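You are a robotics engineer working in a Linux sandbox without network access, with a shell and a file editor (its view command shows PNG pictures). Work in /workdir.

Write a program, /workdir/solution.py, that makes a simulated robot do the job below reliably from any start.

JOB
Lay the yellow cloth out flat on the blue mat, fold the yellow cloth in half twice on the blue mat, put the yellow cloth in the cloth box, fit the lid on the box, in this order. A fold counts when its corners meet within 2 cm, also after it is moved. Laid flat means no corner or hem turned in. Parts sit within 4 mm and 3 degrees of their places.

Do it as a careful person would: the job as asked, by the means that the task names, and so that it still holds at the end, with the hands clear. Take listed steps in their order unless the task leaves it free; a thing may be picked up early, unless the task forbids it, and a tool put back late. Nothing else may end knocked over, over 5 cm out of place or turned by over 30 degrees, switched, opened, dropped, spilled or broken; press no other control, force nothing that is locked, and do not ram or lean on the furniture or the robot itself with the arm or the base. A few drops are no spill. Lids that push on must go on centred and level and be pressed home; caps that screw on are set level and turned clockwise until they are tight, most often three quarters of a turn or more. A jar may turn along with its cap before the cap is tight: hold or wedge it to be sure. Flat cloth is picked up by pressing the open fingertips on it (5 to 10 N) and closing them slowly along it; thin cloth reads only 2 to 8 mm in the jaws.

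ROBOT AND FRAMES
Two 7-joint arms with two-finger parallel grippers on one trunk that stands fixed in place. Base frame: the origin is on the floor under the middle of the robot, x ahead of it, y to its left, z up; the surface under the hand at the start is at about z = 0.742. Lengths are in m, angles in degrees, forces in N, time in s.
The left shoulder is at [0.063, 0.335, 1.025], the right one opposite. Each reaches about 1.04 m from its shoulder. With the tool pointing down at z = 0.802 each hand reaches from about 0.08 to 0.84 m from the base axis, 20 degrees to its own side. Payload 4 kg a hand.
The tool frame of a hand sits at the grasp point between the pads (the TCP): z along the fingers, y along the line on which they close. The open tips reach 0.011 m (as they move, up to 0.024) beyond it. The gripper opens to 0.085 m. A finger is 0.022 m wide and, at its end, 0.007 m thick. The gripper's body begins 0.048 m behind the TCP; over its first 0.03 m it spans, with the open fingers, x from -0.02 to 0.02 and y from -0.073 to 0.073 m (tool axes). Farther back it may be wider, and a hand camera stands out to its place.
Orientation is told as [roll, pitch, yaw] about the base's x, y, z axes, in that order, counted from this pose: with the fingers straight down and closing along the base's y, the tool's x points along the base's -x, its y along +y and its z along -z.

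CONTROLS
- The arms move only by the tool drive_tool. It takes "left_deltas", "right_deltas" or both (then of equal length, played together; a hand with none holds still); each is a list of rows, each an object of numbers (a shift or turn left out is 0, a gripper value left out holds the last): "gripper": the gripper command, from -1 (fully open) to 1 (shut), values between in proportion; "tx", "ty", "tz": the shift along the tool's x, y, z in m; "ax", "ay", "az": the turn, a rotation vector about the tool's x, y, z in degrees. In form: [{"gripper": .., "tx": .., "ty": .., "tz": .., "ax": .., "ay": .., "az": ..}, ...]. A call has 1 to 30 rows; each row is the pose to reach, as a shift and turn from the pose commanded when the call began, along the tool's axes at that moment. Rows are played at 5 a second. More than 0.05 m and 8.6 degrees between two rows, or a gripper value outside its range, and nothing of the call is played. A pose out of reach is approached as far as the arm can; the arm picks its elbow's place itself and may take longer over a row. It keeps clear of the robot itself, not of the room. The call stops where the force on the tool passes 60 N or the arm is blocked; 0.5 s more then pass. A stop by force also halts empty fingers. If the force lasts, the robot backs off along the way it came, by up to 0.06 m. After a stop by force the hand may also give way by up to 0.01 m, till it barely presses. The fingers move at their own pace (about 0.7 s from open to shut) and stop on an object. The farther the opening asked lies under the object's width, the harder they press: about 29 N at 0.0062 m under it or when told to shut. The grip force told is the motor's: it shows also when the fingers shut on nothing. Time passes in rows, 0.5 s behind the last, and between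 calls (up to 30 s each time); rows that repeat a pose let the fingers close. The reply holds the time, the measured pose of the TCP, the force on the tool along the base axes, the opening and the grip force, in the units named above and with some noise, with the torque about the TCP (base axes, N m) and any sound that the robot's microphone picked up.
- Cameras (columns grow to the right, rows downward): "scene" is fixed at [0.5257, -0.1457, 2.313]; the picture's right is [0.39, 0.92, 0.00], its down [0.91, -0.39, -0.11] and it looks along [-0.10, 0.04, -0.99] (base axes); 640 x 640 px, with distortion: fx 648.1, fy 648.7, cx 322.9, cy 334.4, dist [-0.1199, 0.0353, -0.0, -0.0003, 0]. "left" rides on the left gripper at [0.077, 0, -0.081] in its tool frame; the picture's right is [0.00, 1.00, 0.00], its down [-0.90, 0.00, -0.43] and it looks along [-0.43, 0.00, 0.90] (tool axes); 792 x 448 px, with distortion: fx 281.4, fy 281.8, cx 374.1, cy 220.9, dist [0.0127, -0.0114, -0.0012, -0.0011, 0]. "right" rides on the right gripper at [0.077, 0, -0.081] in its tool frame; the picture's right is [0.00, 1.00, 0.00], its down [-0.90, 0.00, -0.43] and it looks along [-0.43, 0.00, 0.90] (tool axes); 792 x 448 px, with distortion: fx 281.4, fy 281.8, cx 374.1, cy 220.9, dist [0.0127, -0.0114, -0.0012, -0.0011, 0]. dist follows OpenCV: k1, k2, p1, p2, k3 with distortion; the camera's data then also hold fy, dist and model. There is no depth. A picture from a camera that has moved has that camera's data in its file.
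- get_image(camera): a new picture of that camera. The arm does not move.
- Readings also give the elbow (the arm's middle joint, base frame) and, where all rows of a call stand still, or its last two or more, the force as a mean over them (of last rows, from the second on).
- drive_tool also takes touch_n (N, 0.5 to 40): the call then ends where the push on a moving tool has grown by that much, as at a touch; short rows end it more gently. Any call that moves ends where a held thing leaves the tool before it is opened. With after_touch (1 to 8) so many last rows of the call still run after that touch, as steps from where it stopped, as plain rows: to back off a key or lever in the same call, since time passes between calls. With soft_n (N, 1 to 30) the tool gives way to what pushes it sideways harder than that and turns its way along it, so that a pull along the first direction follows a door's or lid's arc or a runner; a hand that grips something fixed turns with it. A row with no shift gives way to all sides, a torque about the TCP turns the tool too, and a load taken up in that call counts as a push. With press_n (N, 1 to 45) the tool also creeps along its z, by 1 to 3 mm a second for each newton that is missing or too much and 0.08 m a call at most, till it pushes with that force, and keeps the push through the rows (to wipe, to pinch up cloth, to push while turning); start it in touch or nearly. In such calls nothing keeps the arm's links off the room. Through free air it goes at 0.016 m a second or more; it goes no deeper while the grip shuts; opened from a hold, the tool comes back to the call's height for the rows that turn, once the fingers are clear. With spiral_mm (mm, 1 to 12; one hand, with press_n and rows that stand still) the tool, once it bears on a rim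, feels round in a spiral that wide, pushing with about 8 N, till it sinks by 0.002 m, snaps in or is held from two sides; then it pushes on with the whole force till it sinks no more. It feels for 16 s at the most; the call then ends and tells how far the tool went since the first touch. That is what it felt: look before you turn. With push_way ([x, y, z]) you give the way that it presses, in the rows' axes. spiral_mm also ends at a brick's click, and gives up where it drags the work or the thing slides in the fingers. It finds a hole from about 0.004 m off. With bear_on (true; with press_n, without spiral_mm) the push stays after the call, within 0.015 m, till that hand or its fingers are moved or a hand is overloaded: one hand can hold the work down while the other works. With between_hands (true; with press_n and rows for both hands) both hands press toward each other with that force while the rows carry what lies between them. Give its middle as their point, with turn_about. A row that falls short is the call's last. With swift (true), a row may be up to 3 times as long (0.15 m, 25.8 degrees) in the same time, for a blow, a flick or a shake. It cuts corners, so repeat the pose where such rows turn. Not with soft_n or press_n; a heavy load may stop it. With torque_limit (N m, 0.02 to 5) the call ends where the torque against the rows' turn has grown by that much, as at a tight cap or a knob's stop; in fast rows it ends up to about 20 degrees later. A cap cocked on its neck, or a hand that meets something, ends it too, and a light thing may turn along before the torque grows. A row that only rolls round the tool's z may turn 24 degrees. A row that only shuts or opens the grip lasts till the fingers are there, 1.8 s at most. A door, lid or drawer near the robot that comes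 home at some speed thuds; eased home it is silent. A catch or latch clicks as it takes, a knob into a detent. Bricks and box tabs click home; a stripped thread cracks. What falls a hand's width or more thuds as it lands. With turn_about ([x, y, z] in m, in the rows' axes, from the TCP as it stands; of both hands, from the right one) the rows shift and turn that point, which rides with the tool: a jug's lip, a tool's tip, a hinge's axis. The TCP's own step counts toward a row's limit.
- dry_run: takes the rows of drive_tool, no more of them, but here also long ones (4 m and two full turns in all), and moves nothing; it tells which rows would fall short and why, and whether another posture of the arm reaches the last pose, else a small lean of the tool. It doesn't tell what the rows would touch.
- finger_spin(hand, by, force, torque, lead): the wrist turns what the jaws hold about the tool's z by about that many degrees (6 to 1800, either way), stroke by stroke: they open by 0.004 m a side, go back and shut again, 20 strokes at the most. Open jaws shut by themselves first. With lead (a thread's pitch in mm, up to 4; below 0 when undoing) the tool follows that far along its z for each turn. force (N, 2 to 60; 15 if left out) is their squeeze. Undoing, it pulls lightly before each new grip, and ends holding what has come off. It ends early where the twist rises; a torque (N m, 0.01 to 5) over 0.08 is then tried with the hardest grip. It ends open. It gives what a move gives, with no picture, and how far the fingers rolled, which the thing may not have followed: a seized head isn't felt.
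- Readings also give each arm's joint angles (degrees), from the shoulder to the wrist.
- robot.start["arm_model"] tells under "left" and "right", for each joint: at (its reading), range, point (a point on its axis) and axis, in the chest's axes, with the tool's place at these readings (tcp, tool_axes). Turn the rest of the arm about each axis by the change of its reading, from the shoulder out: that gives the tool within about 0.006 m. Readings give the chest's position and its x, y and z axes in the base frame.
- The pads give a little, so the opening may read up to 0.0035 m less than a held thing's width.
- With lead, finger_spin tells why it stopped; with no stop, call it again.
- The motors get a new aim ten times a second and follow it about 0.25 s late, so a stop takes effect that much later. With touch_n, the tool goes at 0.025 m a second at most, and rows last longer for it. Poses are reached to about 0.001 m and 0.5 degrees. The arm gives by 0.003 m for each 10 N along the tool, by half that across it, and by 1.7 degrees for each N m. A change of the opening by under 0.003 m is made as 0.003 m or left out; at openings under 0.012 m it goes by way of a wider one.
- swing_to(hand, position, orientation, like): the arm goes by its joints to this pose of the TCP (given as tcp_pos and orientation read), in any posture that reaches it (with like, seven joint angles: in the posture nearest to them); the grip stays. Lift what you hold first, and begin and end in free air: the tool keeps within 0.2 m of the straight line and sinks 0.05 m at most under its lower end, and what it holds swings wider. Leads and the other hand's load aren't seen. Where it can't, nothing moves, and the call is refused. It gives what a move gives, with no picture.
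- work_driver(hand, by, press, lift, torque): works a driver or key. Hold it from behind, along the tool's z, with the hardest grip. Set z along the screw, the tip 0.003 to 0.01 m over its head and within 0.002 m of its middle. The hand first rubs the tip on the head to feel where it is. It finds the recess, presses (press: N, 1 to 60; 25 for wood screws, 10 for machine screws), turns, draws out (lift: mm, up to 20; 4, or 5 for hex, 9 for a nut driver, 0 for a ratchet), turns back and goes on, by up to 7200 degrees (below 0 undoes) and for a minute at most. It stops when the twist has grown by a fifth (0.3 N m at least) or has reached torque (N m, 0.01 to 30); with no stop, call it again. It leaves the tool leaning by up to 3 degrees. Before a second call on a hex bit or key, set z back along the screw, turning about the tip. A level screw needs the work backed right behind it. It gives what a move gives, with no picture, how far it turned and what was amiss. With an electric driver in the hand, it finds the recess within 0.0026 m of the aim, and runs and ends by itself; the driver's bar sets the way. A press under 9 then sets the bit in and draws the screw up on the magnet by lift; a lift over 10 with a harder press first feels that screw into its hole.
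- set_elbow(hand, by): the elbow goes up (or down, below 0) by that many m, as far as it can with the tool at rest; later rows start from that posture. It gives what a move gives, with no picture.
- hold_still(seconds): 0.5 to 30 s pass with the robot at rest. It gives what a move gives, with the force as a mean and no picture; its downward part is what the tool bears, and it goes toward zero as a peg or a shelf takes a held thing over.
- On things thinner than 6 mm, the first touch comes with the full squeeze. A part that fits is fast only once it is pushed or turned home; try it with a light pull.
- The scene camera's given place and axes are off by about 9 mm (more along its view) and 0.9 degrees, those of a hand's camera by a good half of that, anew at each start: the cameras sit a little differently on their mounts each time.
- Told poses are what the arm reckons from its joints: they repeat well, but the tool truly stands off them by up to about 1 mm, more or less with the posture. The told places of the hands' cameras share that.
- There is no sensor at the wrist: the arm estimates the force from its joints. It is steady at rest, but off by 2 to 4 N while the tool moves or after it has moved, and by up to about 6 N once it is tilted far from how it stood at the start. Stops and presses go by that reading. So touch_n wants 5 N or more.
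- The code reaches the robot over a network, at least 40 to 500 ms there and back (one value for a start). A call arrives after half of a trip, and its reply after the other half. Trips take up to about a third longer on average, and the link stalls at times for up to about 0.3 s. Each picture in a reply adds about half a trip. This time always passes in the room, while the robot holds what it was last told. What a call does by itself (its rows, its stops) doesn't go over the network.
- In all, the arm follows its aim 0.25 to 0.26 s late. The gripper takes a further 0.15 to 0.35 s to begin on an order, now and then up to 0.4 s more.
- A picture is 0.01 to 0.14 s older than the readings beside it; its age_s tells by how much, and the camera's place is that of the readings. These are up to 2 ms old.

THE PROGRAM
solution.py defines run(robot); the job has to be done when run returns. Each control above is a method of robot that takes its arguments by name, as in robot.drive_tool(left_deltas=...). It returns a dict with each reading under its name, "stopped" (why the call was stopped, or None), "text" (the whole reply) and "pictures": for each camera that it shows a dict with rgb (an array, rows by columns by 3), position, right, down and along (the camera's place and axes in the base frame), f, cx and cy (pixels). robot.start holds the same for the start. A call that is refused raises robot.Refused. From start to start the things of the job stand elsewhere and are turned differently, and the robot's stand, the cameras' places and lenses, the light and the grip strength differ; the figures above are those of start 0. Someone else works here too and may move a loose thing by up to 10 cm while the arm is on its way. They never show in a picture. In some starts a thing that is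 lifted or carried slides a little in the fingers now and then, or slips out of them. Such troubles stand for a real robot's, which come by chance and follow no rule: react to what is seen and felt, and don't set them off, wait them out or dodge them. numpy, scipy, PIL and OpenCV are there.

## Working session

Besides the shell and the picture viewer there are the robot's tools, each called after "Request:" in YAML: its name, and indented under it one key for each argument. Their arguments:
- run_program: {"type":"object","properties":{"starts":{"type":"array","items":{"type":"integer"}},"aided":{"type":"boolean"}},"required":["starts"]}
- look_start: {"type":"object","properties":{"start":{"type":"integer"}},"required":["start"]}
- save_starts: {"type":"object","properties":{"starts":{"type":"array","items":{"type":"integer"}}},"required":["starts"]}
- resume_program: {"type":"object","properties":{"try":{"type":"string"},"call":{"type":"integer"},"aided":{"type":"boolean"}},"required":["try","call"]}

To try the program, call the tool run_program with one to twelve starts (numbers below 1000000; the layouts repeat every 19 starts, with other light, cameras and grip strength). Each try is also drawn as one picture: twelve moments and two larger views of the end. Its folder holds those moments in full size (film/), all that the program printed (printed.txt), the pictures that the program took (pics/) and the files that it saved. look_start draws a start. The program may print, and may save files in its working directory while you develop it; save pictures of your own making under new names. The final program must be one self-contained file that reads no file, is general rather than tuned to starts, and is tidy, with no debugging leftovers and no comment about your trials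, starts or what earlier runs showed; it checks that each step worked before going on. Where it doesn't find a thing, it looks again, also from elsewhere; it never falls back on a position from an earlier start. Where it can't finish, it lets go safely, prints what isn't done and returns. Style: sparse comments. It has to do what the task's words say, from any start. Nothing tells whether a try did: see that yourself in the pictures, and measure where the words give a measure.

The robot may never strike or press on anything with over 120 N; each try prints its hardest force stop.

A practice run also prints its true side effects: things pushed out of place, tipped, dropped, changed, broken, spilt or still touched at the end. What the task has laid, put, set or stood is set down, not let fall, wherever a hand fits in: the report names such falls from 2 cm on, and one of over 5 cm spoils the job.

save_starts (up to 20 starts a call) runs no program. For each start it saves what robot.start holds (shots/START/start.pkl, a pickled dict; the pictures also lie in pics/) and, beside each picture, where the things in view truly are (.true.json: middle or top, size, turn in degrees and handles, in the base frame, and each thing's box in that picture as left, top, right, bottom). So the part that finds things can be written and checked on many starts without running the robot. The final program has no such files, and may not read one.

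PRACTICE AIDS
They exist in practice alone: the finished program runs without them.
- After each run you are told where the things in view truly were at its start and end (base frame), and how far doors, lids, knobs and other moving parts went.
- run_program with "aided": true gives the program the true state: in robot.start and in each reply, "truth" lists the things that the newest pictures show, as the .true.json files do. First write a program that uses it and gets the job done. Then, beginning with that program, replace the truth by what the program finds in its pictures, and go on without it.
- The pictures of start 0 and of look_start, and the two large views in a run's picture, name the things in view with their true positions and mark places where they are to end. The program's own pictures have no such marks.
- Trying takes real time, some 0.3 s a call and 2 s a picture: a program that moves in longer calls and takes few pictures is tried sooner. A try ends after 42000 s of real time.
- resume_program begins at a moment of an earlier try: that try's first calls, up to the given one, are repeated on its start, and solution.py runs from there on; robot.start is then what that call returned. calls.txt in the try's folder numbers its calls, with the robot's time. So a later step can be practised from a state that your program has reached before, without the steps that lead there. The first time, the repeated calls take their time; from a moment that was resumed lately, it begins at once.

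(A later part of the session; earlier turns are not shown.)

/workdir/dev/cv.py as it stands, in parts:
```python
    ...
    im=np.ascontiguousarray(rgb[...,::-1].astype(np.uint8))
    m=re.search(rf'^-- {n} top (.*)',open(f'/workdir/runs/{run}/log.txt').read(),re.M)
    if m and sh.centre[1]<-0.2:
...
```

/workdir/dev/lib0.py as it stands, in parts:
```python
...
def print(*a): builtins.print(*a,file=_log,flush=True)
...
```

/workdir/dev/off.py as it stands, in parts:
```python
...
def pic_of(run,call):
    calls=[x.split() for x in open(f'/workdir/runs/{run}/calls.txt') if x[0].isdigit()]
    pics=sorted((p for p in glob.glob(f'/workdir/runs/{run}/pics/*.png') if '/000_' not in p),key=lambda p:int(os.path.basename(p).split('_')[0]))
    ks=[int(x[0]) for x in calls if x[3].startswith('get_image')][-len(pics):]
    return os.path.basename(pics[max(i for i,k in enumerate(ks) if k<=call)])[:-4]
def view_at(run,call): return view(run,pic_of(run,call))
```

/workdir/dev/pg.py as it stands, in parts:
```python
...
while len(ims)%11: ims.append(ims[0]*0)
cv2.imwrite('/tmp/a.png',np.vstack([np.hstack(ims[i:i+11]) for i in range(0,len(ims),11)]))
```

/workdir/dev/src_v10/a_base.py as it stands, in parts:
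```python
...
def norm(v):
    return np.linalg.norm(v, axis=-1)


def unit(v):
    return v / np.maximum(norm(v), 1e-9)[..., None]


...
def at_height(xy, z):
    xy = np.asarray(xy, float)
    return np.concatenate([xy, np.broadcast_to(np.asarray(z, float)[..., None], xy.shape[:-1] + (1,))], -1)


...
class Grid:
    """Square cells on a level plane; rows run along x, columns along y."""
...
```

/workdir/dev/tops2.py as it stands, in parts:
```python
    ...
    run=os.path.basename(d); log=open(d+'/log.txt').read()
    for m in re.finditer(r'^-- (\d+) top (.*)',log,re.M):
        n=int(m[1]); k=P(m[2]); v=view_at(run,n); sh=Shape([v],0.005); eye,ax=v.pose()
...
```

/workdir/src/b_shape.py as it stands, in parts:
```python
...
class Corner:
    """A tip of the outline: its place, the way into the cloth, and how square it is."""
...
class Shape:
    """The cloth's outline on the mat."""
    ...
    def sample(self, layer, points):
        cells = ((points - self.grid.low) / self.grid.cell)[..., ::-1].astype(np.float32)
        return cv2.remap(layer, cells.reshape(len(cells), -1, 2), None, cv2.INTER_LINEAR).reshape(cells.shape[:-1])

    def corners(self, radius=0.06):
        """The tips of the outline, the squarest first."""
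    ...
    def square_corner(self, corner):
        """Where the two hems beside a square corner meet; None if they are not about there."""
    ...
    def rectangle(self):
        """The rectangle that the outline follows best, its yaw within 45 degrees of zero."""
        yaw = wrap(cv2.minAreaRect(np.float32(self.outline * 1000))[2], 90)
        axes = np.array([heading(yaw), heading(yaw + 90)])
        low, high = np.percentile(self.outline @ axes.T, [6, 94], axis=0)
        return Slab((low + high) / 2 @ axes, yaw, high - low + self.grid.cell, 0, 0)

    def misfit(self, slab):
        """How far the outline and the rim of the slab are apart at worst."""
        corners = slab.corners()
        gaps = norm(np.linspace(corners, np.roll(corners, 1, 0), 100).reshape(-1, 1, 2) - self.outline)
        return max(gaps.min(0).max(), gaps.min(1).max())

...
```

Request:
run_program:
  starts: [90,91,92,93,94,95,96,97,98,99,100,101]
  aided: true

```text
start 90: the program ran to its end; ended at 423 s after 243 calls; force stops 0; side effects: none; picture: runs/102_start90/film.png
truly, at the start (base frame, m): yellow cloth middle [0.558, -0.072, 0.765], its own corners [[0.532, -0.048, 0.742], [0.47, -0.13, 0.751], [0.571, -0.126, 0.759], [0.689, 0.025, 0.745]], 22% lying open; blue mat top [0.543, -0.043, 0.742], turned -179.0 degrees; cloth box top [0.504, -0.388, 0.746], turned -89.0 degrees; box lid middle [0.577, 0.323, 0.761], turned -31.0 degrees; cloth box middle [0.504, -0.388, 0.764], turned -89.0 degrees
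truly, at the end (base frame, m): yellow cloth middle [0.503, -0.402, 0.749], its own corners [[0.419, -0.318, 0.75], [0.421, -0.322, 0.747], [0.419, -0.317, 0.747], [0.418, -0.315, 0.748]], 25% lying open; blue mat top [0.543, -0.043, 0.742], turned -179.0 degrees; cloth box top [0.504, -0.388, 0.746], turned -89.0 degrees; box lid middle [0.504, -0.388, 0.799], turned 1.0 degrees; cloth box middle [0.504, -0.388, 0.764], turned -89.0 degrees; flanged steel tube middle [0.491, 0.607, 0.77], turned -89.0 degrees; short steel stub middle [0.411, 0.6, 0.758], turned -89.0 degrees; small copper blank middle [0.595, 0.591, 0.77], turned 1.0 degrees; flanged steel tube middle [0.419, 0.675, 0.77], turned -89.0 degrees; bronze bellows middle [0.499, 0.682, 0.777], turned -89.0 degrees; small copper blank middle [0.594, 0.635, 0.77], turned 1.0 degrees; large steel blank middle [0.593, 0.679, 0.777], turned 1.0 degrees

start 91: the program ran to its end; ended at 438 s after 249 calls; force stops 0; side effects: none; picture: runs/102_start91/film.png
truly, at the start (base frame, m): yellow cloth middle [0.584, 0.149, 0.761], its own corners [[0.544, 0.167, 0.743], [0.504, 0.07, 0.75], [0.607, 0.08, 0.743], [0.63, 0.296, 0.753]], 30% lying open; blue mat top [0.592, 0.09, 0.742], turned -174.0 degrees; cloth box top [0.582, -0.257, 0.746], turned -84.0 degrees; box lid middle [0.589, 0.398, 0.761], turned 151.0 degrees; cloth box middle [0.582, -0.257, 0.764], turned -84.0 degrees
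truly, at the end (base frame, m): yellow cloth middle [0.584, -0.249, 0.749], its own corners [[0.495, -0.168, 0.752], [0.495, -0.175, 0.747], [0.497, -0.168, 0.747], [0.497, -0.169, 0.751]], 25% lying open; blue mat top [0.592, 0.09, 0.742], turned -174.0 degrees; cloth box top [0.582, -0.257, 0.746], turned -84.0 degrees; box lid middle [0.582, -0.256, 0.799], turned -174.0 degrees; cloth box middle [0.582, -0.257, 0.764], turned -84.0 degrees; flanged steel tube middle [0.486, 0.734, 0.77], turned -84.0 degrees; short steel stub middle [0.407, 0.72, 0.758], turned -84.0 degrees; small copper blank middle [0.591, 0.727, 0.77], turned 6.0 degrees; flanged steel tube middle [0.409, 0.796, 0.77], turned -84.0 degrees; bronze bellows middle [0.488, 0.81, 0.777], turned -84.0 degrees; small copper blank middle [0.587, 0.771, 0.77], turned 6.0 degrees; large steel blank middle [0.582, 0.815, 0.777], turned 6.0 degrees

start 92: the program ran to its end; ended at 632 s after 323 calls; force stops 0; side effects: none; picture: runs/102_start92/film.png
truly, at the start (base frame, m): yellow cloth middle [0.583, 0.064, 0.76], its own corners [[0.541, 0.092, 0.743], [0.497, -0.011, 0.768], [0.575, -0.011, 0.743], [0.711, 0.192, 0.743]], 31% lying open; blue mat top [0.609, 0.085, 0.742], turned -177.0 degrees; cloth box top [0.582, -0.261, 0.746], turned -87.0 degrees; box lid middle [0.606, 0.395, 0.761], turned 53.0 degrees; cloth box middle [0.582, -0.261, 0.764], turned -87.0 degrees
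truly, at the end (base frame, m): yellow cloth middle [0.578, -0.254, 0.749], its own corners [[0.48, -0.18, 0.747], [0.495, -0.185, 0.765], [0.484, -0.185, 0.747], [0.487, -0.179, 0.747]], 26% lying open; blue mat top [0.609, 0.085, 0.742], turned -177.0 degrees; cloth box top [0.582, -0.261, 0.746], turned -87.0 degrees; box lid middle [0.583, -0.261, 0.799], turned 94.0 degrees; cloth box middle [0.582, -0.261, 0.764], turned -87.0 degrees; flanged steel tube middle [0.535, 0.733, 0.77], turned -87.0 degrees; short steel stub middle [0.455, 0.723, 0.758], turned -87.0 degrees; small copper blank middle [0.639, 0.721, 0.77], turned 3.0 degrees; flanged steel tube middle [0.461, 0.799, 0.77], turned -87.0 degrees; bronze bellows middle [0.54, 0.808, 0.777], turned -87.0 degrees; small copper blank middle [0.637, 0.765, 0.77], turned 3.0 degrees; large steel blank middle [0.634, 0.809, 0.777], turned 3.0 degrees

start 93: the program ran to its end; ended at 973 s after 516 calls; force stops 0; side effects: none; picture: runs/102_start93/film.png
truly, at the start (base frame, m): yellow cloth middle [0.505, -0.055, 0.764], its own corners [[0.456, -0.028, 0.743], [0.415, -0.111, 0.744], [0.534, -0.126, 0.743], [0.62, 0.073, 0.772]], 22% lying open; blue mat top [0.529, -0.013, 0.742], turned -176.0 degrees; cloth box top [0.505, -0.36, 0.746], turned -86.0 degrees; box lid middle [0.519, 0.345, 0.761], turned -169.0 degrees; cloth box middle [0.505, -0.36, 0.764], turned -86.0 degrees
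truly, at the end (base frame, m): yellow cloth middle [0.497, -0.366, 0.75], its own corners [[0.401, -0.291, 0.748], [0.409, -0.296, 0.761], [0.405, -0.299, 0.747], [0.407, -0.291, 0.747]], 25% lying open; blue mat top [0.529, -0.013, 0.742], turned -176.0 degrees; cloth box top [0.505, -0.36, 0.746], turned -86.0 degrees; box lid middle [0.507, -0.36, 0.799], turned -177.0 degrees; cloth box middle [0.505, -0.36, 0.764], turned -86.0 degrees; flanged steel tube middle [0.452, 0.634, 0.77], turned -86.0 degrees; short steel stub middle [0.373, 0.624, 0.758], turned -86.0 degrees; small copper blank middle [0.557, 0.623, 0.77], turned 4.0 degrees; flanged steel tube middle [0.378, 0.7, 0.77], turned -86.0 degrees; bronze bellows middle [0.458, 0.71, 0.777], turned -86.0 degrees; small copper blank middle [0.554, 0.667, 0.77], turned 4.0 degrees; large steel blank middle [0.551, 0.711, 0.777], turned 4.0 degrees

start 94: the program ran to its end; ended at 595 s after 310 calls; force stops 0; side effects: none; picture: runs/102_start94/film.png
truly, at the start (base frame, m): yellow cloth middle [0.586, 0.095, 0.761], its own corners [[0.549, 0.105, 0.743], [0.524, 0.006, 0.754], [0.63, 0.02, 0.749], [0.628, 0.256, 0.746]], 23% lying open; blue mat top [0.596, 0.051, 0.742], turned -177.0 degrees; cloth box top [0.569, -0.296, 0.746], turned -87.0 degrees; box lid middle [0.553, 0.419, 0.761], turned -119.0 degrees; cloth box middle [0.569, -0.296, 0.764], turned -87.0 degrees
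truly, at the end (base frame, m): yellow cloth middle [0.561, -0.288, 0.748], its own corners [[0.471, -0.207, 0.747], [0.47, -0.213, 0.747], [0.469, -0.22, 0.755], [0.474, -0.207, 0.756]], 26% lying open; blue mat top [0.596, 0.051, 0.742], turned -177.0 degrees; cloth box top [0.569, -0.296, 0.746], turned -87.0 degrees; box lid middle [0.571, -0.296, 0.799], turned -86.0 degrees; cloth box middle [0.569, -0.296, 0.764], turned -87.0 degrees; flanged steel tube middle [0.524, 0.699, 0.77], turned -87.0 degrees; short steel stub middle [0.444, 0.689, 0.758], turned -87.0 degrees; small copper blank middle [0.629, 0.686, 0.77], turned 3.0 degrees; flanged steel tube middle [0.45, 0.765, 0.77], turned -87.0 degrees; bronze bellows middle [0.53, 0.774, 0.777], turned -87.0 degrees; small copper blank middle [0.626, 0.73, 0.77], turned 3.0 degrees; large steel blank middle [0.624, 0.774, 0.777], turned 3.0 degrees

start 95: the program ran to its end; ended at 976 s after 466 calls; force stops 0; side effects: none; picture: runs/102_start95/film.png
truly, at the start (base frame, m): yellow cloth middle [0.453, -0.203, 0.761], its own corners [[0.423, -0.176, 0.743], [0.344, -0.227, 0.75], [0.434, -0.273, 0.743], [0.575, -0.105, 0.743]], 25% lying open; blue mat top [0.453, -0.121, 0.742], turned 178.0 degrees; cloth box top [0.396, -0.464, 0.746], turned -92.0 degrees; box lid middle [0.485, 0.258, 0.761], turned -78.0 degrees; cloth box middle [0.396, -0.464, 0.764], turned -92.0 degrees
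truly, at the end (base frame, m): yellow cloth middle [0.399, -0.458, 0.75], its own corners [[0.313, -0.371, 0.747], [0.308, -0.371, 0.747], [0.31, -0.377, 0.751], [0.331, -0.375, 0.746]], 26% lying open; blue mat top [0.453, -0.121, 0.742], turned 178.0 degrees; cloth box top [0.397, -0.464, 0.746], turned -92.0 degrees; box lid middle [0.399, -0.462, 0.799], turned -91.0 degrees; cloth box middle [0.397, -0.464, 0.764], turned -92.0 degrees; flanged steel tube middle [0.437, 0.53, 0.77], turned -92.0 degrees; short steel stub middle [0.357, 0.528, 0.758], turned -92.0 degrees; small copper blank middle [0.54, 0.509, 0.77], turned -2.0 degrees; flanged steel tube middle [0.369, 0.603, 0.77], turned -92.0 degrees; small copper blank middle [0.541, 0.553, 0.77], turned -2.0 degrees; bronze bellows middle [0.449, 0.605, 0.777], turned -92.0 degrees; large steel blank middle [0.543, 0.597, 0.777], turned -2.0 degrees

start 96: the program ran to its end; ended at 601 s after 269 calls; force stops 0; side effects: none; picture: runs/102_start96/film.png
truly, at the start (base frame, m): yellow cloth middle [0.502, -0.035, 0.761], its own corners [[0.467, -0.006, 0.743], [0.407, -0.074, 0.745], [0.493, -0.112, 0.743], [0.623, 0.081, 0.743]], 27% lying open; blue mat top [0.556, -0.048, 0.742], turned -174.0 degrees; cloth box top [0.543, -0.396, 0.746], turned -84.0 degrees; box lid middle [0.572, 0.291, 0.761], turned 13.0 degrees; cloth box middle [0.543, -0.396, 0.764], turned -84.0 degrees
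truly, at the end (base frame, m): yellow cloth middle [0.541, -0.388, 0.749], its own corners [[0.439, -0.314, 0.75], [0.447, -0.311, 0.748], [0.449, -0.318, 0.747], [0.449, -0.316, 0.75]], 26% lying open; blue mat top [0.556, -0.048, 0.742], turned -174.0 degrees; cloth box top [0.543, -0.396, 0.746], turned -84.0 degrees; box lid middle [0.543, -0.395, 0.799], turned 6.0 degrees; cloth box middle [0.543, -0.396, 0.764], turned -84.0 degrees; flanged steel tube middle [0.456, 0.596, 0.77], turned -84.0 degrees; short steel stub middle [0.377, 0.583, 0.758], turned -84.0 degrees; small copper blank middle [0.561, 0.588, 0.77], turned 6.0 degrees; flanged steel tube middle [0.379, 0.659, 0.77], turned -84.0 degrees; bronze bellows middle [0.458, 0.672, 0.777], turned -84.0 degrees; small copper blank middle [0.557, 0.632, 0.77], turned 6.0 degrees; large steel blank middle [0.552, 0.676, 0.777], turned 6.0 degrees

start 97: the program ran to its end; ended at 493 s after 283 calls; force stops 0; side effects: none; picture: runs/102_start97/film.png
truly, at the start (base frame, m): yellow cloth middle [0.472, -0.063, 0.759], its own corners [[0.447, -0.051, 0.743], [0.395, -0.132, 0.749], [0.512, -0.124, 0.743], [0.536, 0.07, 0.743]], 26% lying open; blue mat top [0.538, -0.014, 0.742], turned 179.0 degrees; cloth box top [0.487, -0.358, 0.746], turned -91.0 degrees; box lid middle [0.523, 0.3, 0.761], turned -30.0 degrees; cloth box middle [0.487, -0.358, 0.764], turned -91.0 degrees
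truly, at the end (base frame, m): yellow cloth middle [0.488, -0.35, 0.75], its own corners [[0.406, -0.262, 0.752], [0.411, -0.267, 0.747], [0.407, -0.26, 0.748], [0.4, -0.263, 0.749]], 26% lying open; blue mat top [0.538, -0.014, 0.742], turned 179.0 degrees; cloth box top [0.487, -0.358, 0.746], turned -91.0 degrees; box lid middle [0.487, -0.358, 0.799], turned -1.0 degrees; cloth box middle [0.487, -0.358, 0.764], turned -91.0 degrees; flanged steel tube middle [0.511, 0.637, 0.77], turned -91.0 degrees; short steel stub middle [0.431, 0.634, 0.758], turned -91.0 degrees; small copper blank middle [0.615, 0.618, 0.77], turned -1.0 degrees; flanged steel tube middle [0.442, 0.708, 0.77], turned -91.0 degrees; bronze bellows middle [0.522, 0.712, 0.777], turned -91.0 degrees; small copper blank middle [0.615, 0.662, 0.77], turned -1.0 degrees; large steel blank middle [0.616, 0.706, 0.777], turned -1.0 degrees

start 98: the program ran to its end; ended at 1456 s after 620 calls; force stops 0; side effects: viewport cloth is still touched; picture: runs/102_start98/film.png
truly, at the start (base frame, m): yellow cloth middle [0.557, -0.044, 0.762], its own corners [[0.52, -0.025, 0.743], [0.468, -0.076, 0.762], [0.552, -0.115, 0.748], [0.678, 0.067, 0.744]], 22% lying open; blue mat top [0.593, -0.047, 0.742], turned 173.0 degrees; cloth box top [0.505, -0.383, 0.746], turned -97.0 degrees; box lid middle [0.71, 0.291, 0.761], turned 74.0 degrees; cloth box middle [0.505, -0.383, 0.764], turned -97.0 degrees
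truly, at the end (base frame, m): yellow cloth middle [0.56, 0.009, 0.744], its own corners [[0.55, -0.185, 0.744], [0.543, -0.184, 0.751], [0.416, 0.142, 0.749], [0.424, 0.147, 0.749]], 51% lying open; blue mat top [0.593, -0.047, 0.742], turned 173.0 degrees; cloth box top [0.505, -0.383, 0.746], turned -97.0 degrees; box lid middle [0.565, 0.391, 0.761], turned 83.0 degrees; cloth box middle [0.505, -0.383, 0.764], turned -97.0 degrees; green gauge plug middle [1.036, -0.187, 0.749], turned -7.0 degrees; green gauge plug middle [1.079, -0.192, 0.749], turned -7.0 degrees
  ^^^^^^^^^^^^^^^^^^^^^^^^^^^^^^^^
RuntimeError: call limit

start 99: the program ran to its end; ended at 467 s after 260 calls; force stops 0; side effects: none; picture: runs/102_start99/film.png
truly, at the start (base frame, m): yellow cloth middle [0.494, -0.106, 0.762], its own corners [[0.462, -0.06, 0.744], [0.386, -0.131, 0.75], [0.467, -0.173, 0.743], [0.639, -0.023, 0.743]], 27% lying open; blue mat top [0.572, -0.089, 0.742], turned 177.0 degrees; cloth box top [0.509, -0.431, 0.746], turned -93.0 degrees; box lid middle [0.579, 0.255, 0.761], turned 173.0 degrees; cloth box middle [0.509, -0.431, 0.764], turned -93.0 degrees
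truly, at the end (base frame, m): yellow cloth middle [0.506, -0.423, 0.749], its own corners [[0.426, -0.333, 0.748], [0.427, -0.339, 0.747], [0.422, -0.335, 0.75], [0.42, -0.335, 0.749]], 27% lying open; blue mat top [0.572, -0.089, 0.742], turned 177.0 degrees; cloth box top [0.509, -0.431, 0.746], turned -93.0 degrees; box lid middle [0.511, -0.43, 0.799], turned 177.0 degrees; cloth box middle [0.509, -0.431, 0.764], turned -93.0 degrees; flanged steel tube middle [0.567, 0.563, 0.77], turned -93.0 degrees; short steel stub middle [0.487, 0.561, 0.758], turned -93.0 degrees; small copper blank middle [0.67, 0.54, 0.77], turned -3.0 degrees; flanged steel tube middle [0.501, 0.636, 0.77], turned -93.0 degrees; bronze bellows middle [0.581, 0.637, 0.777], turned -93.0 degrees; small copper blank middle [0.672, 0.584, 0.77], turned -3.0 degrees; large steel blank middle [0.674, 0.628, 0.777], turned -3.0 degrees

start 100: the program ran to its end; ended at 1338 s after 620 calls; force stops 0; side effects: none; picture: runs/102_start100/film.png
truly, at the start (base frame, m): yellow cloth middle [0.586, 0.03, 0.761], its own corners [[0.542, 0.056, 0.743], [0.5, -0.036, 0.754], [0.602, -0.052, 0.743], [0.661, 0.177, 0.743]], 33% lying open; blue mat top [0.526, 0.081, 0.742], turned -173.0 degrees; cloth box top [0.521, -0.266, 0.746], turned -83.0 degrees; box lid middle [0.477, 0.416, 0.761], turned -56.0 degrees; cloth box middle [0.521, -0.266, 0.764], turned -83.0 degrees
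truly, at the end (base frame, m): yellow cloth middle [0.476, 0.119, 0.743], its own corners [[0.28, 0.274, 0.743], [0.632, 0.313, 0.749], [0.672, -0.038, 0.746], [0.339, -0.058, 0.753]], 100% lying open; blue mat top [0.526, 0.081, 0.742], turned -173.0 degrees; cloth box top [0.521, -0.266, 0.746], turned -83.0 degrees; box lid middle [0.395, 0.5, 0.761], turned -83.0 degrees; cloth box middle [0.521, -0.266, 0.764], turned -83.0 degrees; green gauge plug middle [0.99, 0.051, 0.749], turned 7.0 degrees; green gauge plug middle [1.032, 0.056, 0.749], turned 7.0 degrees; green gauge lead middle [1.031, -0.113, 0.745]; red gauge plug middle [1.034, 0.227, 0.749], turned -173.0 degrees; white gauge plug middle [1.074, 0.061, 0.749], turned 7.0 degrees; red gauge lead middle [1.034, 0.397, 0.745]; small copper blank middle [0.516, 0.718, 0.77], turned 7.0 degrees
  ^^^^^^^^^^^^^^^^^^^^^^^^^^^^^^^^
RuntimeError: call limit

start 101: the program ran to its end; ended at 1284 s after 620 calls; force stops 0; side effects: viewport cloth is still touched; picture: runs/102_start101/film.png
truly, at the start (base frame, m): yellow cloth middle [0.549, 0.107, 0.761], its own corners [[0.512, 0.133, 0.742], [0.448, 0.062, 0.752], [0.546, 0.023, 0.743], [0.656, 0.195, 0.743]], 29% lying open; blue mat top [0.567, 0.136, 0.742], turned -173.0 degrees; cloth box top [0.56, -0.212, 0.746], turned -83.0 degrees; box lid middle [0.563, 0.466, 0.761], turned 149.0 degrees; cloth box middle [0.56, -0.212, 0.764], turned -83.0 degrees
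truly, at the end (base frame, m): yellow cloth middle [0.517, 0.175, 0.746], its own corners [[0.699, 0.017, 0.743], [0.654, 0.366, 0.749], [0.338, 0.331, 0.75], [0.38, -0.02, 0.749]], 92% lying open; blue mat top [0.567, 0.136, 0.742], turned -173.0 degrees; cloth box top [0.56, -0.212, 0.746], turned -83.0 degrees; box lid middle [0.441, 0.554, 0.761], turned -173.0 degrees; cloth box middle [0.56, -0.212, 0.764], turned -83.0 degrees; small copper blank middle [0.562, 0.772, 0.77], turned 7.0 degrees; flanged steel tube middle [0.457, 0.779, 0.77], turned -83.0 degrees; short steel stub middle [0.378, 0.765, 0.758], turned -83.0 degrees
  ^^^^^^^^^^^^^^^^^^^^^^^^^^^^^^^^
RuntimeError: call limit
```

```bash
cd /workdir; cat > dev/sq.py <<'F'
import re,glob,sys
for d in sorted(glob.glob(f'/workdir/runs/{sys.argv[1]}_*')):
    L=open(d+'/log.txt').read(); out=[]
    for m in re.finditer(r'^STEP (\w+ ?\w*)|^gap (\S+)|^TROUBLE (.*)|^\[(\d+)\] boxed',L,re.M):
        out.append(m[2][2:4] if m[2] else ' !'+m[3][:45]+'!' if m[3] else f'[{m[4]}]' if m[4] else {'the first':' F1','the second':' F2','putting the':' ST'}.get(m[1],' '+m[1][0]))
    print(d.split('start')[1],''.join(out))
F
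python3 dev/sq.py 102; python3 dev/st.py 102; python3 dev/f2t.py 102
```

```text
100  o39 e26 e28 h24 d e29 o33 o35 o29 e17 e25 e24 o23 o30 e29 d b b h26 d b b e30 d b b h24 d
101  o30 e27 d F1 F2 o !stopped in row 9 (right hand): the held thing! o24 h !the cloth is no longer where it was seen! h20 h21 o30 e29 d F1 F2 o !the cloth is no longer where it was seen! o33 e !(suppressed) stopped in row 3 (left hand): th!26 e35 e30 d F1
90  o27 e29 d F1 F2 ST[189]
91  o33 e30 d F1 F2 ST[181] !(suppressed) stopped in row 9 (left hand): th!
92  o19 h16 h27 d b b h28 d b F1 F2 ST[269]
93  o27 h16 o30 h !(suppressed) stopped in row 3 (right hand): t!24 e17 h18 o26 e24 e27 d e31 d b b e31 d F1 F2 ST[462]
94  o28 o23 e31 e30 d F1 F2 ST[231] !(suppressed) the lid is no longer where it wa!
95  o33 h18 o28 d F1 F2 o23 o27 e31 e28 e25 d F1 F2 ST[412]
96  o34 e31 e30 d F1 F2 ST[215]
97  !(suppressed) the lid is no longer where it wa! o !the cloth is no longer where it was seen! o34 e29 d b F1 F2 ST[229]
98  o35 o35 o29 d e30 d F1 F2 ST[273] o33 e !the left hand has lost the cloth! e26 e28 o26 e30 d b F1 F2 !a corner is tucked under! e31 e30 d b e30 d F1 F2
99  o32 e30 d F1 F2 ST[183] !(suppressed) stopped in row 6 (left hand): th! !(suppressed) the lid is no longer where it wa!
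90:180 r:2.9/26 | top (3 -7)(3 0)(7 -3)G7 | gat (3 -6)(4 1)(8 -3)G8 | dra (0 -7)(3 -1)(7 -4)G8 | dra (1 -6)(1 -1)(0 -3)G6 | rel (1 -8)(0 -3)(0 -3)G8 | top (3 -7)(1 -2)(1 -3)G7
91:172 r:2.8/39 | top (-1 -8)(2 1)(1 0)G9 | gat (-1 -8)(2 0)(1 0)G9 | dra (-4 -5)(3 0)(2 1)G9 | dra (-5 -3)(0 0)(-1 1)G7 | rel (-5 -4)(1 1)(-1 2)G8 | top (-3 -5)(0 1)(-2 2)G8
92:260 r:3.1/10 | top (6 -11)(9 -3)(13 -6)G22 | gat (5 -10)(10 -2)(12 -11)G24 | dra (0 -10)(7 -5)(5 -14)G22 | dra (1 -6)(7 -2)(10 -12)G23 | rel (0 -6)(6 -3)(9 -12)G23 | top (4 -5)(7 0)(15 -6)G24
93:453 r:2.7/40 | top (1 -14)(8 -1)(11 -8)G18 | top (1 -14)(8 -1)(4 -10)G17 | gat (2 -13)(8 0)(4 -10)G17 | dra (0 -12)(9 -1)(2 -10)G18 | dra (1 -5)(5 1)(5 -8)G16 | rel (1 -9)(6 -2)(6 -8)G16 | top (4 -8)(6 0)(8 -6)G16
94:222 r:2.4/33 | top (1 -4)(2 1)(6 -4)G11 | gat (2 -4)(2 1)(-4 -16)G19 | dra (0 -3)(2 1)(-16 -14)G23 | dra (-6 -2)(-3 3)(-21 -20)G29 | rel (-6 -2)(-2 3)(-21 -18)G28 | top (-4 -4)(-3 2)(-10 -25)G28 | top (-5 -5)(-4 1)(-9 -14)G17 | top (-4 -6)(-3 0)(-5 -12)G14
95:403 r:4.8/5 r:2.8/37 | top (19 -8)(4 0)(3 -7)G20 | gat (19 -8)(4 0)(3 -7)G20 | dra (19 -10)(4 -1)(1 -8)G21 | dra (23 -6)(5 1)(2 -5)G23 | rel (22 -7)(5 0)(1 -6)G23 | top (24 -3)(5 0)(3 -6)G24
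96:206 r:3.2/10 | top (14 -7)(9 1)(14 -4)G15 | top (17 -6)(12 2)(9 -3)G18 | gat (17 -6)(12 2)(9 -5)G18 | dra (15 -7)(12 1)(7 -6)G16 | dra (7 -7)(8 0)(9 -5)G10 | rel (8 -6)(9 1)(9 -4)G10 | top (9 -5)(8 2)(9 -3)G10
97:220 r:2.7/24 | top (12 -8)(4 1)(14 -1)G14 | top (14 -6)(7 3)(7 0)G15 | gat (14 -6)(7 3)(7 1)G15 | dra (12 -9)(8 0)(8 -2)G15 | dra (8 -8)(7 1)(6 -1)G11 | rel (9 -7)(8 1)(6 -1)G11 | top (11 -4)(7 3)(6 1)G11
98:251 r:2.0/25 r:1.6/24 | top (0 -4)(4 6)(6 -5)G13 | gat (-1 -5)(4 5)(-1 -16)G23 | gat (-1 -4)(4 6)(-4 -18)G26 | dra (-4 -4)(6 2)(-33 -25)G47 | dra (-10 -7)(2 2)(-38 -32)G52 | rel (-10 -6)(-1 0)(-40 -28)G48
99:174 r:2.9/33 | top (12 -8)(8 0)(8 -2)G14 | gat (12 -8)(8 1)(8 -2)G14 | dra (10 -8)(8 -1)(7 -2)G12 | dra (6 -6)(7 0)(3 -2)G8 | rel (6 -6)(7 0)(2 -1)G8 | top (7 -3)(6 2)(2 0)G7
101:182 y -2  -4 in 18 -15 l:1.9 r:0.0 r:1.9 hang xz ( 26 -13)(  1  18)( -1  19) down ( 20  -3)(-10 -24)( -2 -19) G36 G35 G35
101:461 y -1   2 in 20  -9 l:1.9 r:0.0 r:1.9 hang xz (  0  17)(  2  -1)(-20  30) down ( -4 -22)(  9  -2)(-23 -29) G41
90:158 y -1  -6 in 16 -17 l:2.2 r:1.4 hang xz (  6   0)( -5  -1)(  5   4) down (  1  -8)(  2   1)(  7  -3) G9 G7 G7
91:151 y  0  -6 in 15 -18 l:1.6 r:1.6 hang xz (  5   1)( -1  -1)(  0   1) down ( -1  -7)(  2   1)(  2   0) G8 G9 G8
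92:239 y -1  -4 in 17 -19 l:2.0 r:1.7 l:2.4 hang xz ( 12  -1)(  6  -1)( 17   6) down (  6 -11)(  9  -3)( 14  -5) G22 G22 G24
93:423 y -1  -9 in 15 -16 l:1.6 r:1.9 r:1.6 hang xz (  7   2)(  4   0)( 12   9) down (  1 -14)(  9   0)( 11  -8) G19 G18 G17 G16
94:201 y  0  -4 in 15 -19 l:2.0 r:1.6 hang xz (  1  -1)( -5  -4)(  8   5) down (  1  -4)(  2   1)(  7  -4) G11 G11 G28 G17 G14
95:181 y 12   6 in 24 -13 l:1.5 r:1.5 hang xz ( -6  18)(-19   0)( 23  -9) down (-22 -32)(-14  -1)( 21  11) G60
95:380 y 12  -5 in 19 -13 l:1.5 r:1.5 hang xz ( 29   8)(  6   0)(  6   4) down ( 21 -11)(  8  -1)(  3  -2) G23 G20 G24
96:176 y -1  -5 in 13 -18 l:1.6 r:1.6 hang xz ( 15   1)(  5  -2)( 15   3) down ( 13  -8)(  8   1)( 14  -4) G15 G15 G18 G10
97:191 y  0  -4 in 14 -19 l:2.0 r:1.5 hang xz ( 14   3)( -4  -3)( 13   0) down ( 11  -7)(  4   2)( 13   0) G13 G14 G15 G11
98:230 y  6  -7 in 16 -16 l:2.0 r:1.6 hang xz (  4   1)( -1  -3)(  3   2) down (  5 -12)( 10   0)(  6  -2) G13 G13
99:152 y -2  -2 in 14 -15 l:1.6 r:1.6 hang xz ( 10  -1)( -1  -4)(  7   1) down (  9 -11)(  8   2)(  9  -2) G14 G14 G7
```

```bash
cd /workdir && for s in 92 93 95; do grep -E "^-- [0-9]+ (top|down|pinch|drag)|STAGGER" runs/102_start$s/log.txt | tail -9 | cut -c1-120; done; grep -E "^-- [0-9]+ top" runs/097_start69/log.txt; python3 - <<'F'
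import sys; sys.path.insert(0,'dev')
from off import *
ims=[]
for run in ('102_start92','102_start93','102_start95','097_start69'):
    L=open(f'runs/{run}/log.txt').read()
    for n in re.findall(r'^-- (\d+) top',L,re.M)[-2:]:
        i=cv2.imread(f'runs/{run}/pics/{pic_of(run,int(n))}.png')[130:330,270:470]; i=cv2.resize(i,None,fx=2,fy=2,interpolation=cv2.INTER_CUBIC); cv2.putText(i,run[-2:]+':'+n,(5,20),0,0.7,(0,0,255),2); ims.append(i)
cv2.imwrite('/tmp/a.png',np.vstack([np.hstack(ims[:4]),np.hstack(ims[4:])]))
F
```

```text
-- 213 drag (-100 238 1) (-98 240 13) (-102 -115 1) (-89 -117 1) top 16 gaps [12, 13]
-- 221 drag (-98 238 1) (-91 235 13) (-88 -117 2) (-86 -117 2) top 13 gaps [2, 13]
-- 228 drag (-98 238 1) (-85 234 14) (-74 -119 4) (-85 -118 3) top 14 gaps [10, 18]
-- 239 pinch (-103 219 1) (-90 216 13) (-77 -103 5) (-88 -101 4) top 35 gaps [10, 17]
-- 242 down (-76 111 1) (-62 106 18) (-70 100 1) (-67 108 1) top 30 gaps [19, 22]
-- 249 top (-75 108 1) (-62 102 18) (-69 97 1) (-66 105 1) top 18 gaps [19, 22]
STAGGER [5.0, 11.0] [1.0, 1.0]
-- 272 top (-144 -258 5) (-129 -264 23) (-140 -263 5) (-137 -258 5) top 23 gaps [21, 23]
STAGGER [0.0, 12.0] [1.0, 2.0]
-- 412 drag (-98 238 1) (-92 229 13) (-100 -116 1) (-103 -115 1) top 14 gaps [3, 15]
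-- 423 pinch (-96 222 1) (-90 214 13) (-102 -103 1) (-106 -100 1) top 34 gaps [4, 15]
-- 426 down (-84 107 1) (-73 99 15) (-83 93 1) (-75 107 1) top 30 gaps [18, 19]
-- 434 top (-85 106 2) (-74 98 15) (-84 92 1) (-77 105 1) top 19 gaps [17, 18]
STAGGER [9.0, 14.0] [3.0, 2.0]
-- 442 top (-85 106 1) (-81 96 15) (-84 92 1) (-77 105 1) top 19 gaps [17, 17]
STAGGER [8.0, 7.0] [2.0, 2.0]
-- 465 top (-145 -270 6) (-137 -276 19) (-141 -278 5) (-139 -270 5) top 28 gaps [15, 16]
STAGGER [7.0, 9.0] [2.0, 2.0]
-- 357 drag (-108 -126 1) (-110 232 1) (-117 233 4) (-115 -117 9) top 15 gaps [7, 13]
-- 364 drag (-104 -126 1) (-110 231 1) (-108 230 5) (-102 -116 10) top 11 gaps [4, 13]
-- 370 drag (-104 -126 1) (-110 231 1) (-108 226 4) (-102 -114 10) top 12 gaps [6, 14]
-- 380 pinch (-106 -107 1) (-108 218 1) (-106 213 4) (-101 -92 11) top 38 gaps [5, 19]
-- 383 down (-81 105 1) (-89 106 1) (-86 104 4) (-68 95 0) top 26 gaps [20, 24]
-- 391 top (-83 101 1) (-87 101 1) (-84 94 5) (-68 93 0) top 22 gaps [17, 20]
STAGGER [9.0, 8.0] [2.0, 1.0]
-- 415 top (-135 -255 5) (-140 -255 5) (-137 -261 9) (-116 -258 4) top 28 gaps [21, 23]
STAGGER [6.0, 7.0] [0.0, -1.0]
-- 191 top (-68 108 1) (-60 105 1) (-77 102 14) (-81 107 5) top 23 gaps [21, 21]
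-- 214 top (-127 -252 6) (-123 -253 5) (-134 -260 20) (-135 -254 12) top 29 gaps [18, 20]
```

View /tmp/a.png

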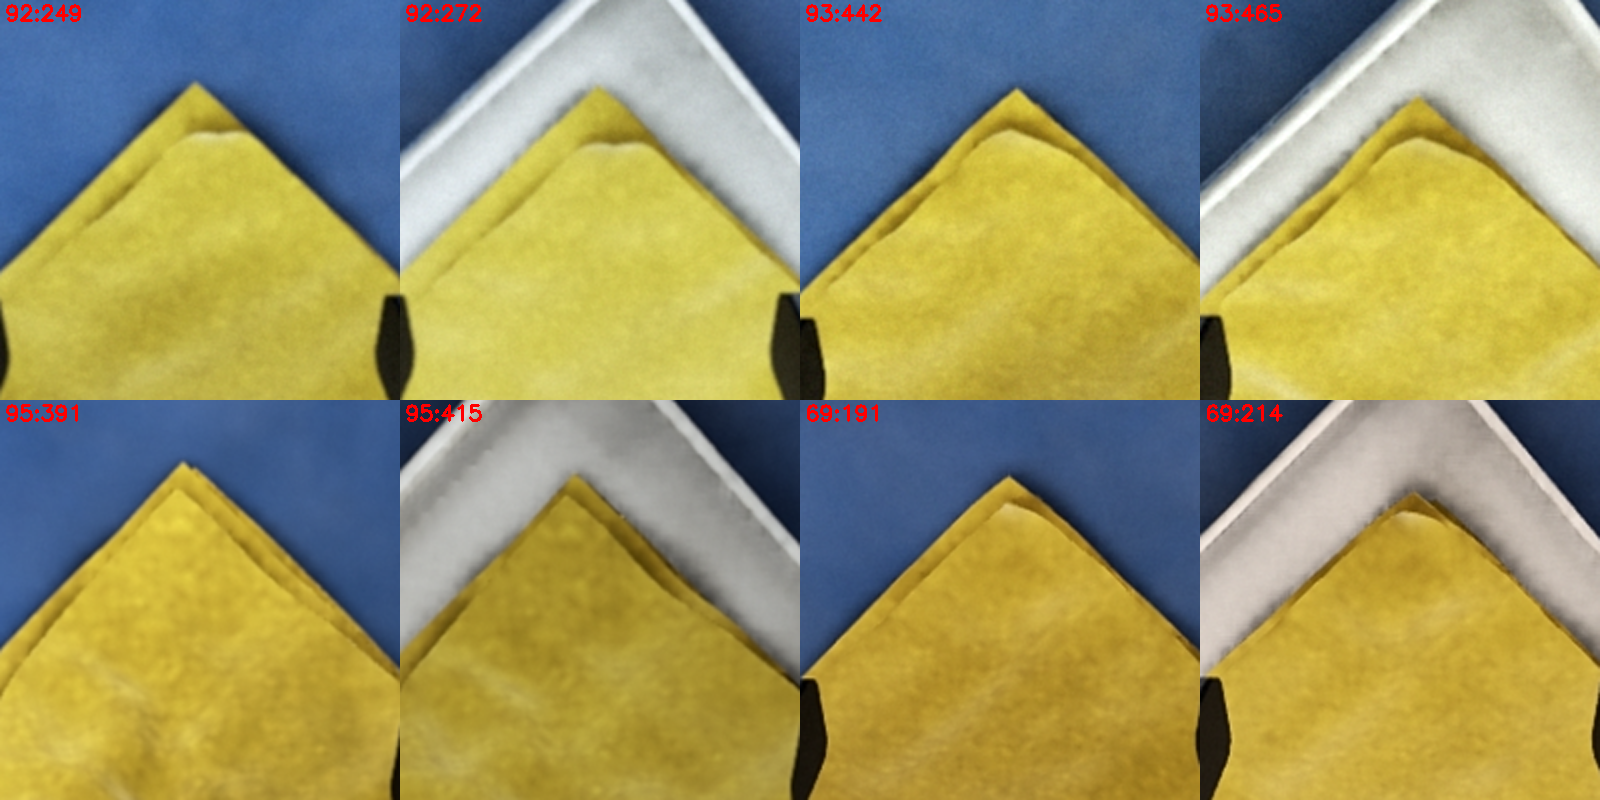

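```bash
cd /workdir && python3 - <<'F'
import sys; sys.path.insert(0,'dev')
from off import *
ims=[]
for run in ('102_start100','102_start92','102_start93','102_start98','098_start83'):
    L=open(f'runs/{run}/log.txt').read()
    for m in re.finditer(r'^\[(\d+)\] survey cover (0.9[5-9]|1.0).*\n  TRUE cloth (\[\[.*\]\]).*\nSTEP (\w+)',L,re.M):
        n=int(m[1]); k=np.array(eval(m[3])); vs=[view_at(run,n-1),view_at(run,n)]; sh=Shape(vs); sl=sh.rectangle()
        cs=[sh.square_corner(c) or c for c in (Corner(xy, unit(sl.centre - xy), 1.0) for xy in sl.corners())]
        d=[((sh.outline - c.xy) @ c.inward).min() for c in cs]; c=cs[int(np.argmax(d))]; i=int(np.argmin(norm(k[:,:2]-c.xy)))
        print(run[-3:],n,m[4],'ears',np.round(np.array(d)*1000,1),'own',i,'true in %.0f z %.0f'%(norm(k[i,:2]-c.xy)*1000,k[i,2]*1000),'misfit %.0f'%(sh.misfit(sl)*1000))
        g=Grid(c.xy+0.02*c.inward-0.05,c.xy+0.02*c.inward+0.0499,0.0005); im=np.ascontiguousarray(vs[int(c.xy[1]<0.03)].sample(at_height(g.xy,0))[0][...,::-1].astype(np.uint8)); cv2.putText(im,f'{run[-3:]}:{n}',(5,20),0,0.6,(0,0,255),2); ims.append(im)
while len(ims)%8: ims.append(ims[0]*0)
cv2.imwrite('/tmp/a.png',np.vstack([np.hstack(ims[i:i+8]) for i in range(0,len(ims),8)]))
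F
grep -E "^-- [0-9]+ (top|down|pinch|drag)|STRIP|^edge|SHUT|GRIP|MISS|HEMLEN|STEP the" runs/102_start101/log.txt | sed -n '/second fold/,/down/p' | cut -c1-130
```

```text
100 467 brush ears [ 0.6  3.9  4.5 12.6] own 3 true in 27 z 1 misfit 19
100 478 brush ears [ 1.4  3.7  4.8 16.9] own 3 true in 35 z 2 misfit 16
100 489 hem ears [ 2.2  4.8  4.5 13.5] own 3 true in 32 z 1 misfit 14
100 519 brush ears [ 3.5  4.2 19.8  2.8] own 3 true in 36 z 9 misfit 20
100 530 brush ears [ 2.8  2.8 14.1  2.8] own 3 true in 23 z 21 misfit 14
100 541 edge ears [ 4.2  2.8 14.1  3.5] own 3 true in 23 z 21 misfit 17
100 571 brush ears [ 2.1  4.2  3.7 12.9] own 3 true in 24 z 1 misfit 13
100 582 brush ears [ 4.7  5.   3.4 11.9] own 3 true in 22 z 1 misfit 14
100 593 hem ears [ 3.7  6.   4.1 12. ] own 3 true in 23 z 1 misfit 14
t92 131 brush ears [12.7  4.3  4.3  0.7] own 1 true in 20 z 1 misfit 14
t92 142 brush ears [12.   4.3  4.2  0.5] own 1 true in 19 z 1 misfit 12
t92 153 hem ears [13.1  4.3  4.2 -0.5] own 1 true in 20 z 1 misfit 12
t92 183 brush ears [ 1.4 11.3  2.8  5.6] own 1 true in 15 z 12 misfit 10
t92 194 the ears [1.4 4.4 2.9 6.8] own 3 true in 3 z 1 misfit 7
t93 291 edge ears [ 4.2 13.3  4.3  3.6] own 1 true in 16 z 18 misfit 30
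t93 321 brush ears [11.3  4.2  4.2  1.4] own 1 true in 5 z 1 misfit 11
t93 332 brush ears [11.2  5.6  4.2  2.8] own 1 true in 5 z 1 misfit 10
t93 343 edge ears [11.3  5.7  4.2  1.4] own 1 true in 5 z 1 misfit 10
t93 373 the ears [5.8 4.3 3.6 5.6] own 0 true in 1 z 2 misfit 6
t98 182 the ears [5.6 4.3 4.9 3.6] own 3 true in 7 z 9 misfit 7
t98 454 brush ears [7.3 2.8 8.5 7.8] own 1 true in 10 z 10 misfit 10
t98 465 the ears [7.4 2.8 4.3 7. ] own 3 true in 6 z 1 misfit 8
t98 556 brush ears [3.5 8.5 4.2 7.1] own 3 true in 10 z 11 misfit 11
t98 567 edge ears [4.1 3.1 3.  6.1] own 1 true in 4 z 1 misfit 16
t98 597 the ears [5.7 2.8 5.7 5.7] own 3 true in 1 z 1 misfit 6
t83 104 the ears [4.2 1.4 2.9 4.2] own 0 true in 2 z 1 misfit 6
t83 274 brush ears [ 4.   2.8  5.8 12.7] own 1 true in 20 z 1 misfit 16
t83 284 brush ears [ 4.1  2.3  5.5 12.2] own 1 true in 19 z 1 misfit 15
t83 294 edge ears [ 3.1  3.2  5.7 12.2] own 1 true in 19 z 1 misfit 15
t83 326 brush ears [5.7 4.3 9.9 4.3] own 1 true in 16 z 11 misfit 14
STEP the second fold
STRIP [3, 1, 3] [0.0, 0.0, 0.0] ..............................
-- 125 drag (-96 239 1) (-89 -117 1) (-97 -115 1) (-96 239 11) top 14 gaps [8, 10]
STRIP [11, 5, 4] [0.0, 0.0, 1.5] ..............3.2......3..3456
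-- 133 drag (-96 238 1) (-86 -117 1) (-88 -115 1) (-89 238 10) top 10 gaps [2, 11]
STRIP [14, 4, 0] [0.0, 2.3, 5.0] ...........2.33.34.445555.6789
-- 140 drag (-95 236 1) (-80 -118 1) (-81 -117 1) (-86 236 10) top 11 gaps [2, 12]
STRIP [17, 4, -4] [0.0, 2.8, 4.8] ............3.334.544555556789
-- 147 drag (-97 233 1) (-72 -121 1) (-72 -120 1) (-88 232 10) top 11 gaps [1, 12]
STRIP [19, 3, -8] [0.0, 3.8, 5.3] ........3.334.545.555555567778
-- 154 drag (-98 230 1) (-66 -123 1) (-64 -123 2) (-89 229 11) top 11 gaps [1, 13]
STRIP [16, 1, -10] [6.5, 6.3, 5.8] 867776667766777766766666566777
-- 161 drag (-98 230 1) (-66 -123 1) (-57 -125 1) (-91 227 11) top 12 gaps [8, 12]
STRIP [16, 1, -10] [7.0, 7.5, 7.0] 877877788787898877877777667877
-- 167 drag (-98 230 1) (-66 -123 1) (-57 -125 1) (-90 226 11) top 12 gaps [8, 12]
HEMLEN 353
edge right [0.0013, 0.1854, -0.1736]
edge left [-0.0035, 0.1836, -0.1787]
SHUT l:4.9/4 r:0.0/17
GRIP 0 l:1.9/23 r:0.0/17
MISS ['right']
SHUT r:1.9/23
GRIP 0 r:1.9/23
-- 182 pinch (-98 215 1) (-74 -105 1) (-64 -107 1) (-99 195 11) top 45 gaps [10, 22]
-- 185 down (-71 110 3) (-81 86 1) (-51 107 1) (-73 91 12) top 25 gaps [29, 36]
STEP the second fold
STRIP [8, 1, 5] [0.0, 0.0, 0.0] ..............................
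-- 417 drag (-77 -116 1) (-92 -113 1) (-95 243 2) (-90 235 1) top 15 gaps [8, 14]
STRIP [14, 8, 8] [0.0, 0.0, 0.0] ..............................
-- 425 drag (-75 -117 1) (-84 -112 1) (-87 241 6) (-90 235 1) top 15 gaps [8, 11]
STRIP [16, 5, -1] [0.0, 0.0, 6.8] ..............32.3..5667.87899
-- 432 drag (-69 -119 1) (-73 -113 2) (-81 238 8) (-89 234 1) top 16 gaps [7, 11]
STRIP [21, 5, -5] [0.0, 1.5, 7.0] ...............344556667977899
-- 439 drag (-59 -120 1) (-61 -116 2) (-83 236 8) (-90 230 1) top 16 gaps [4, 11]
STRIP [18, 1, -10] [8.3, 7.8, 8.5] .a9988998887778888899899a88999
-- 446 drag (-58 -120 1) (-49 -121 2) (-84 232 7) (-90 230 1) top 14 gaps [8, 8]
HEMLEN 350
edge right [0.001, 0.1835, -0.1806]
edge left [-0.005, 0.1841, -0.1812]
SHUT l:1.9/23 r:0.0/19
GRIP 0 l:1.9/23 r:0.0/18
MISS ['right']
SHUT r:1.9/23
GRIP 0 r:1.9/23
-- 461 pinch (-72 -100 1) (-62 -96 2) (-100 192 1) (-83 221 2) top 47 gaps [10, 33]
-- 464 down (-55 111 2) (-68 91 1) (-87 84 1) (-64 113 1) top 32 gaps [37, 41]
```

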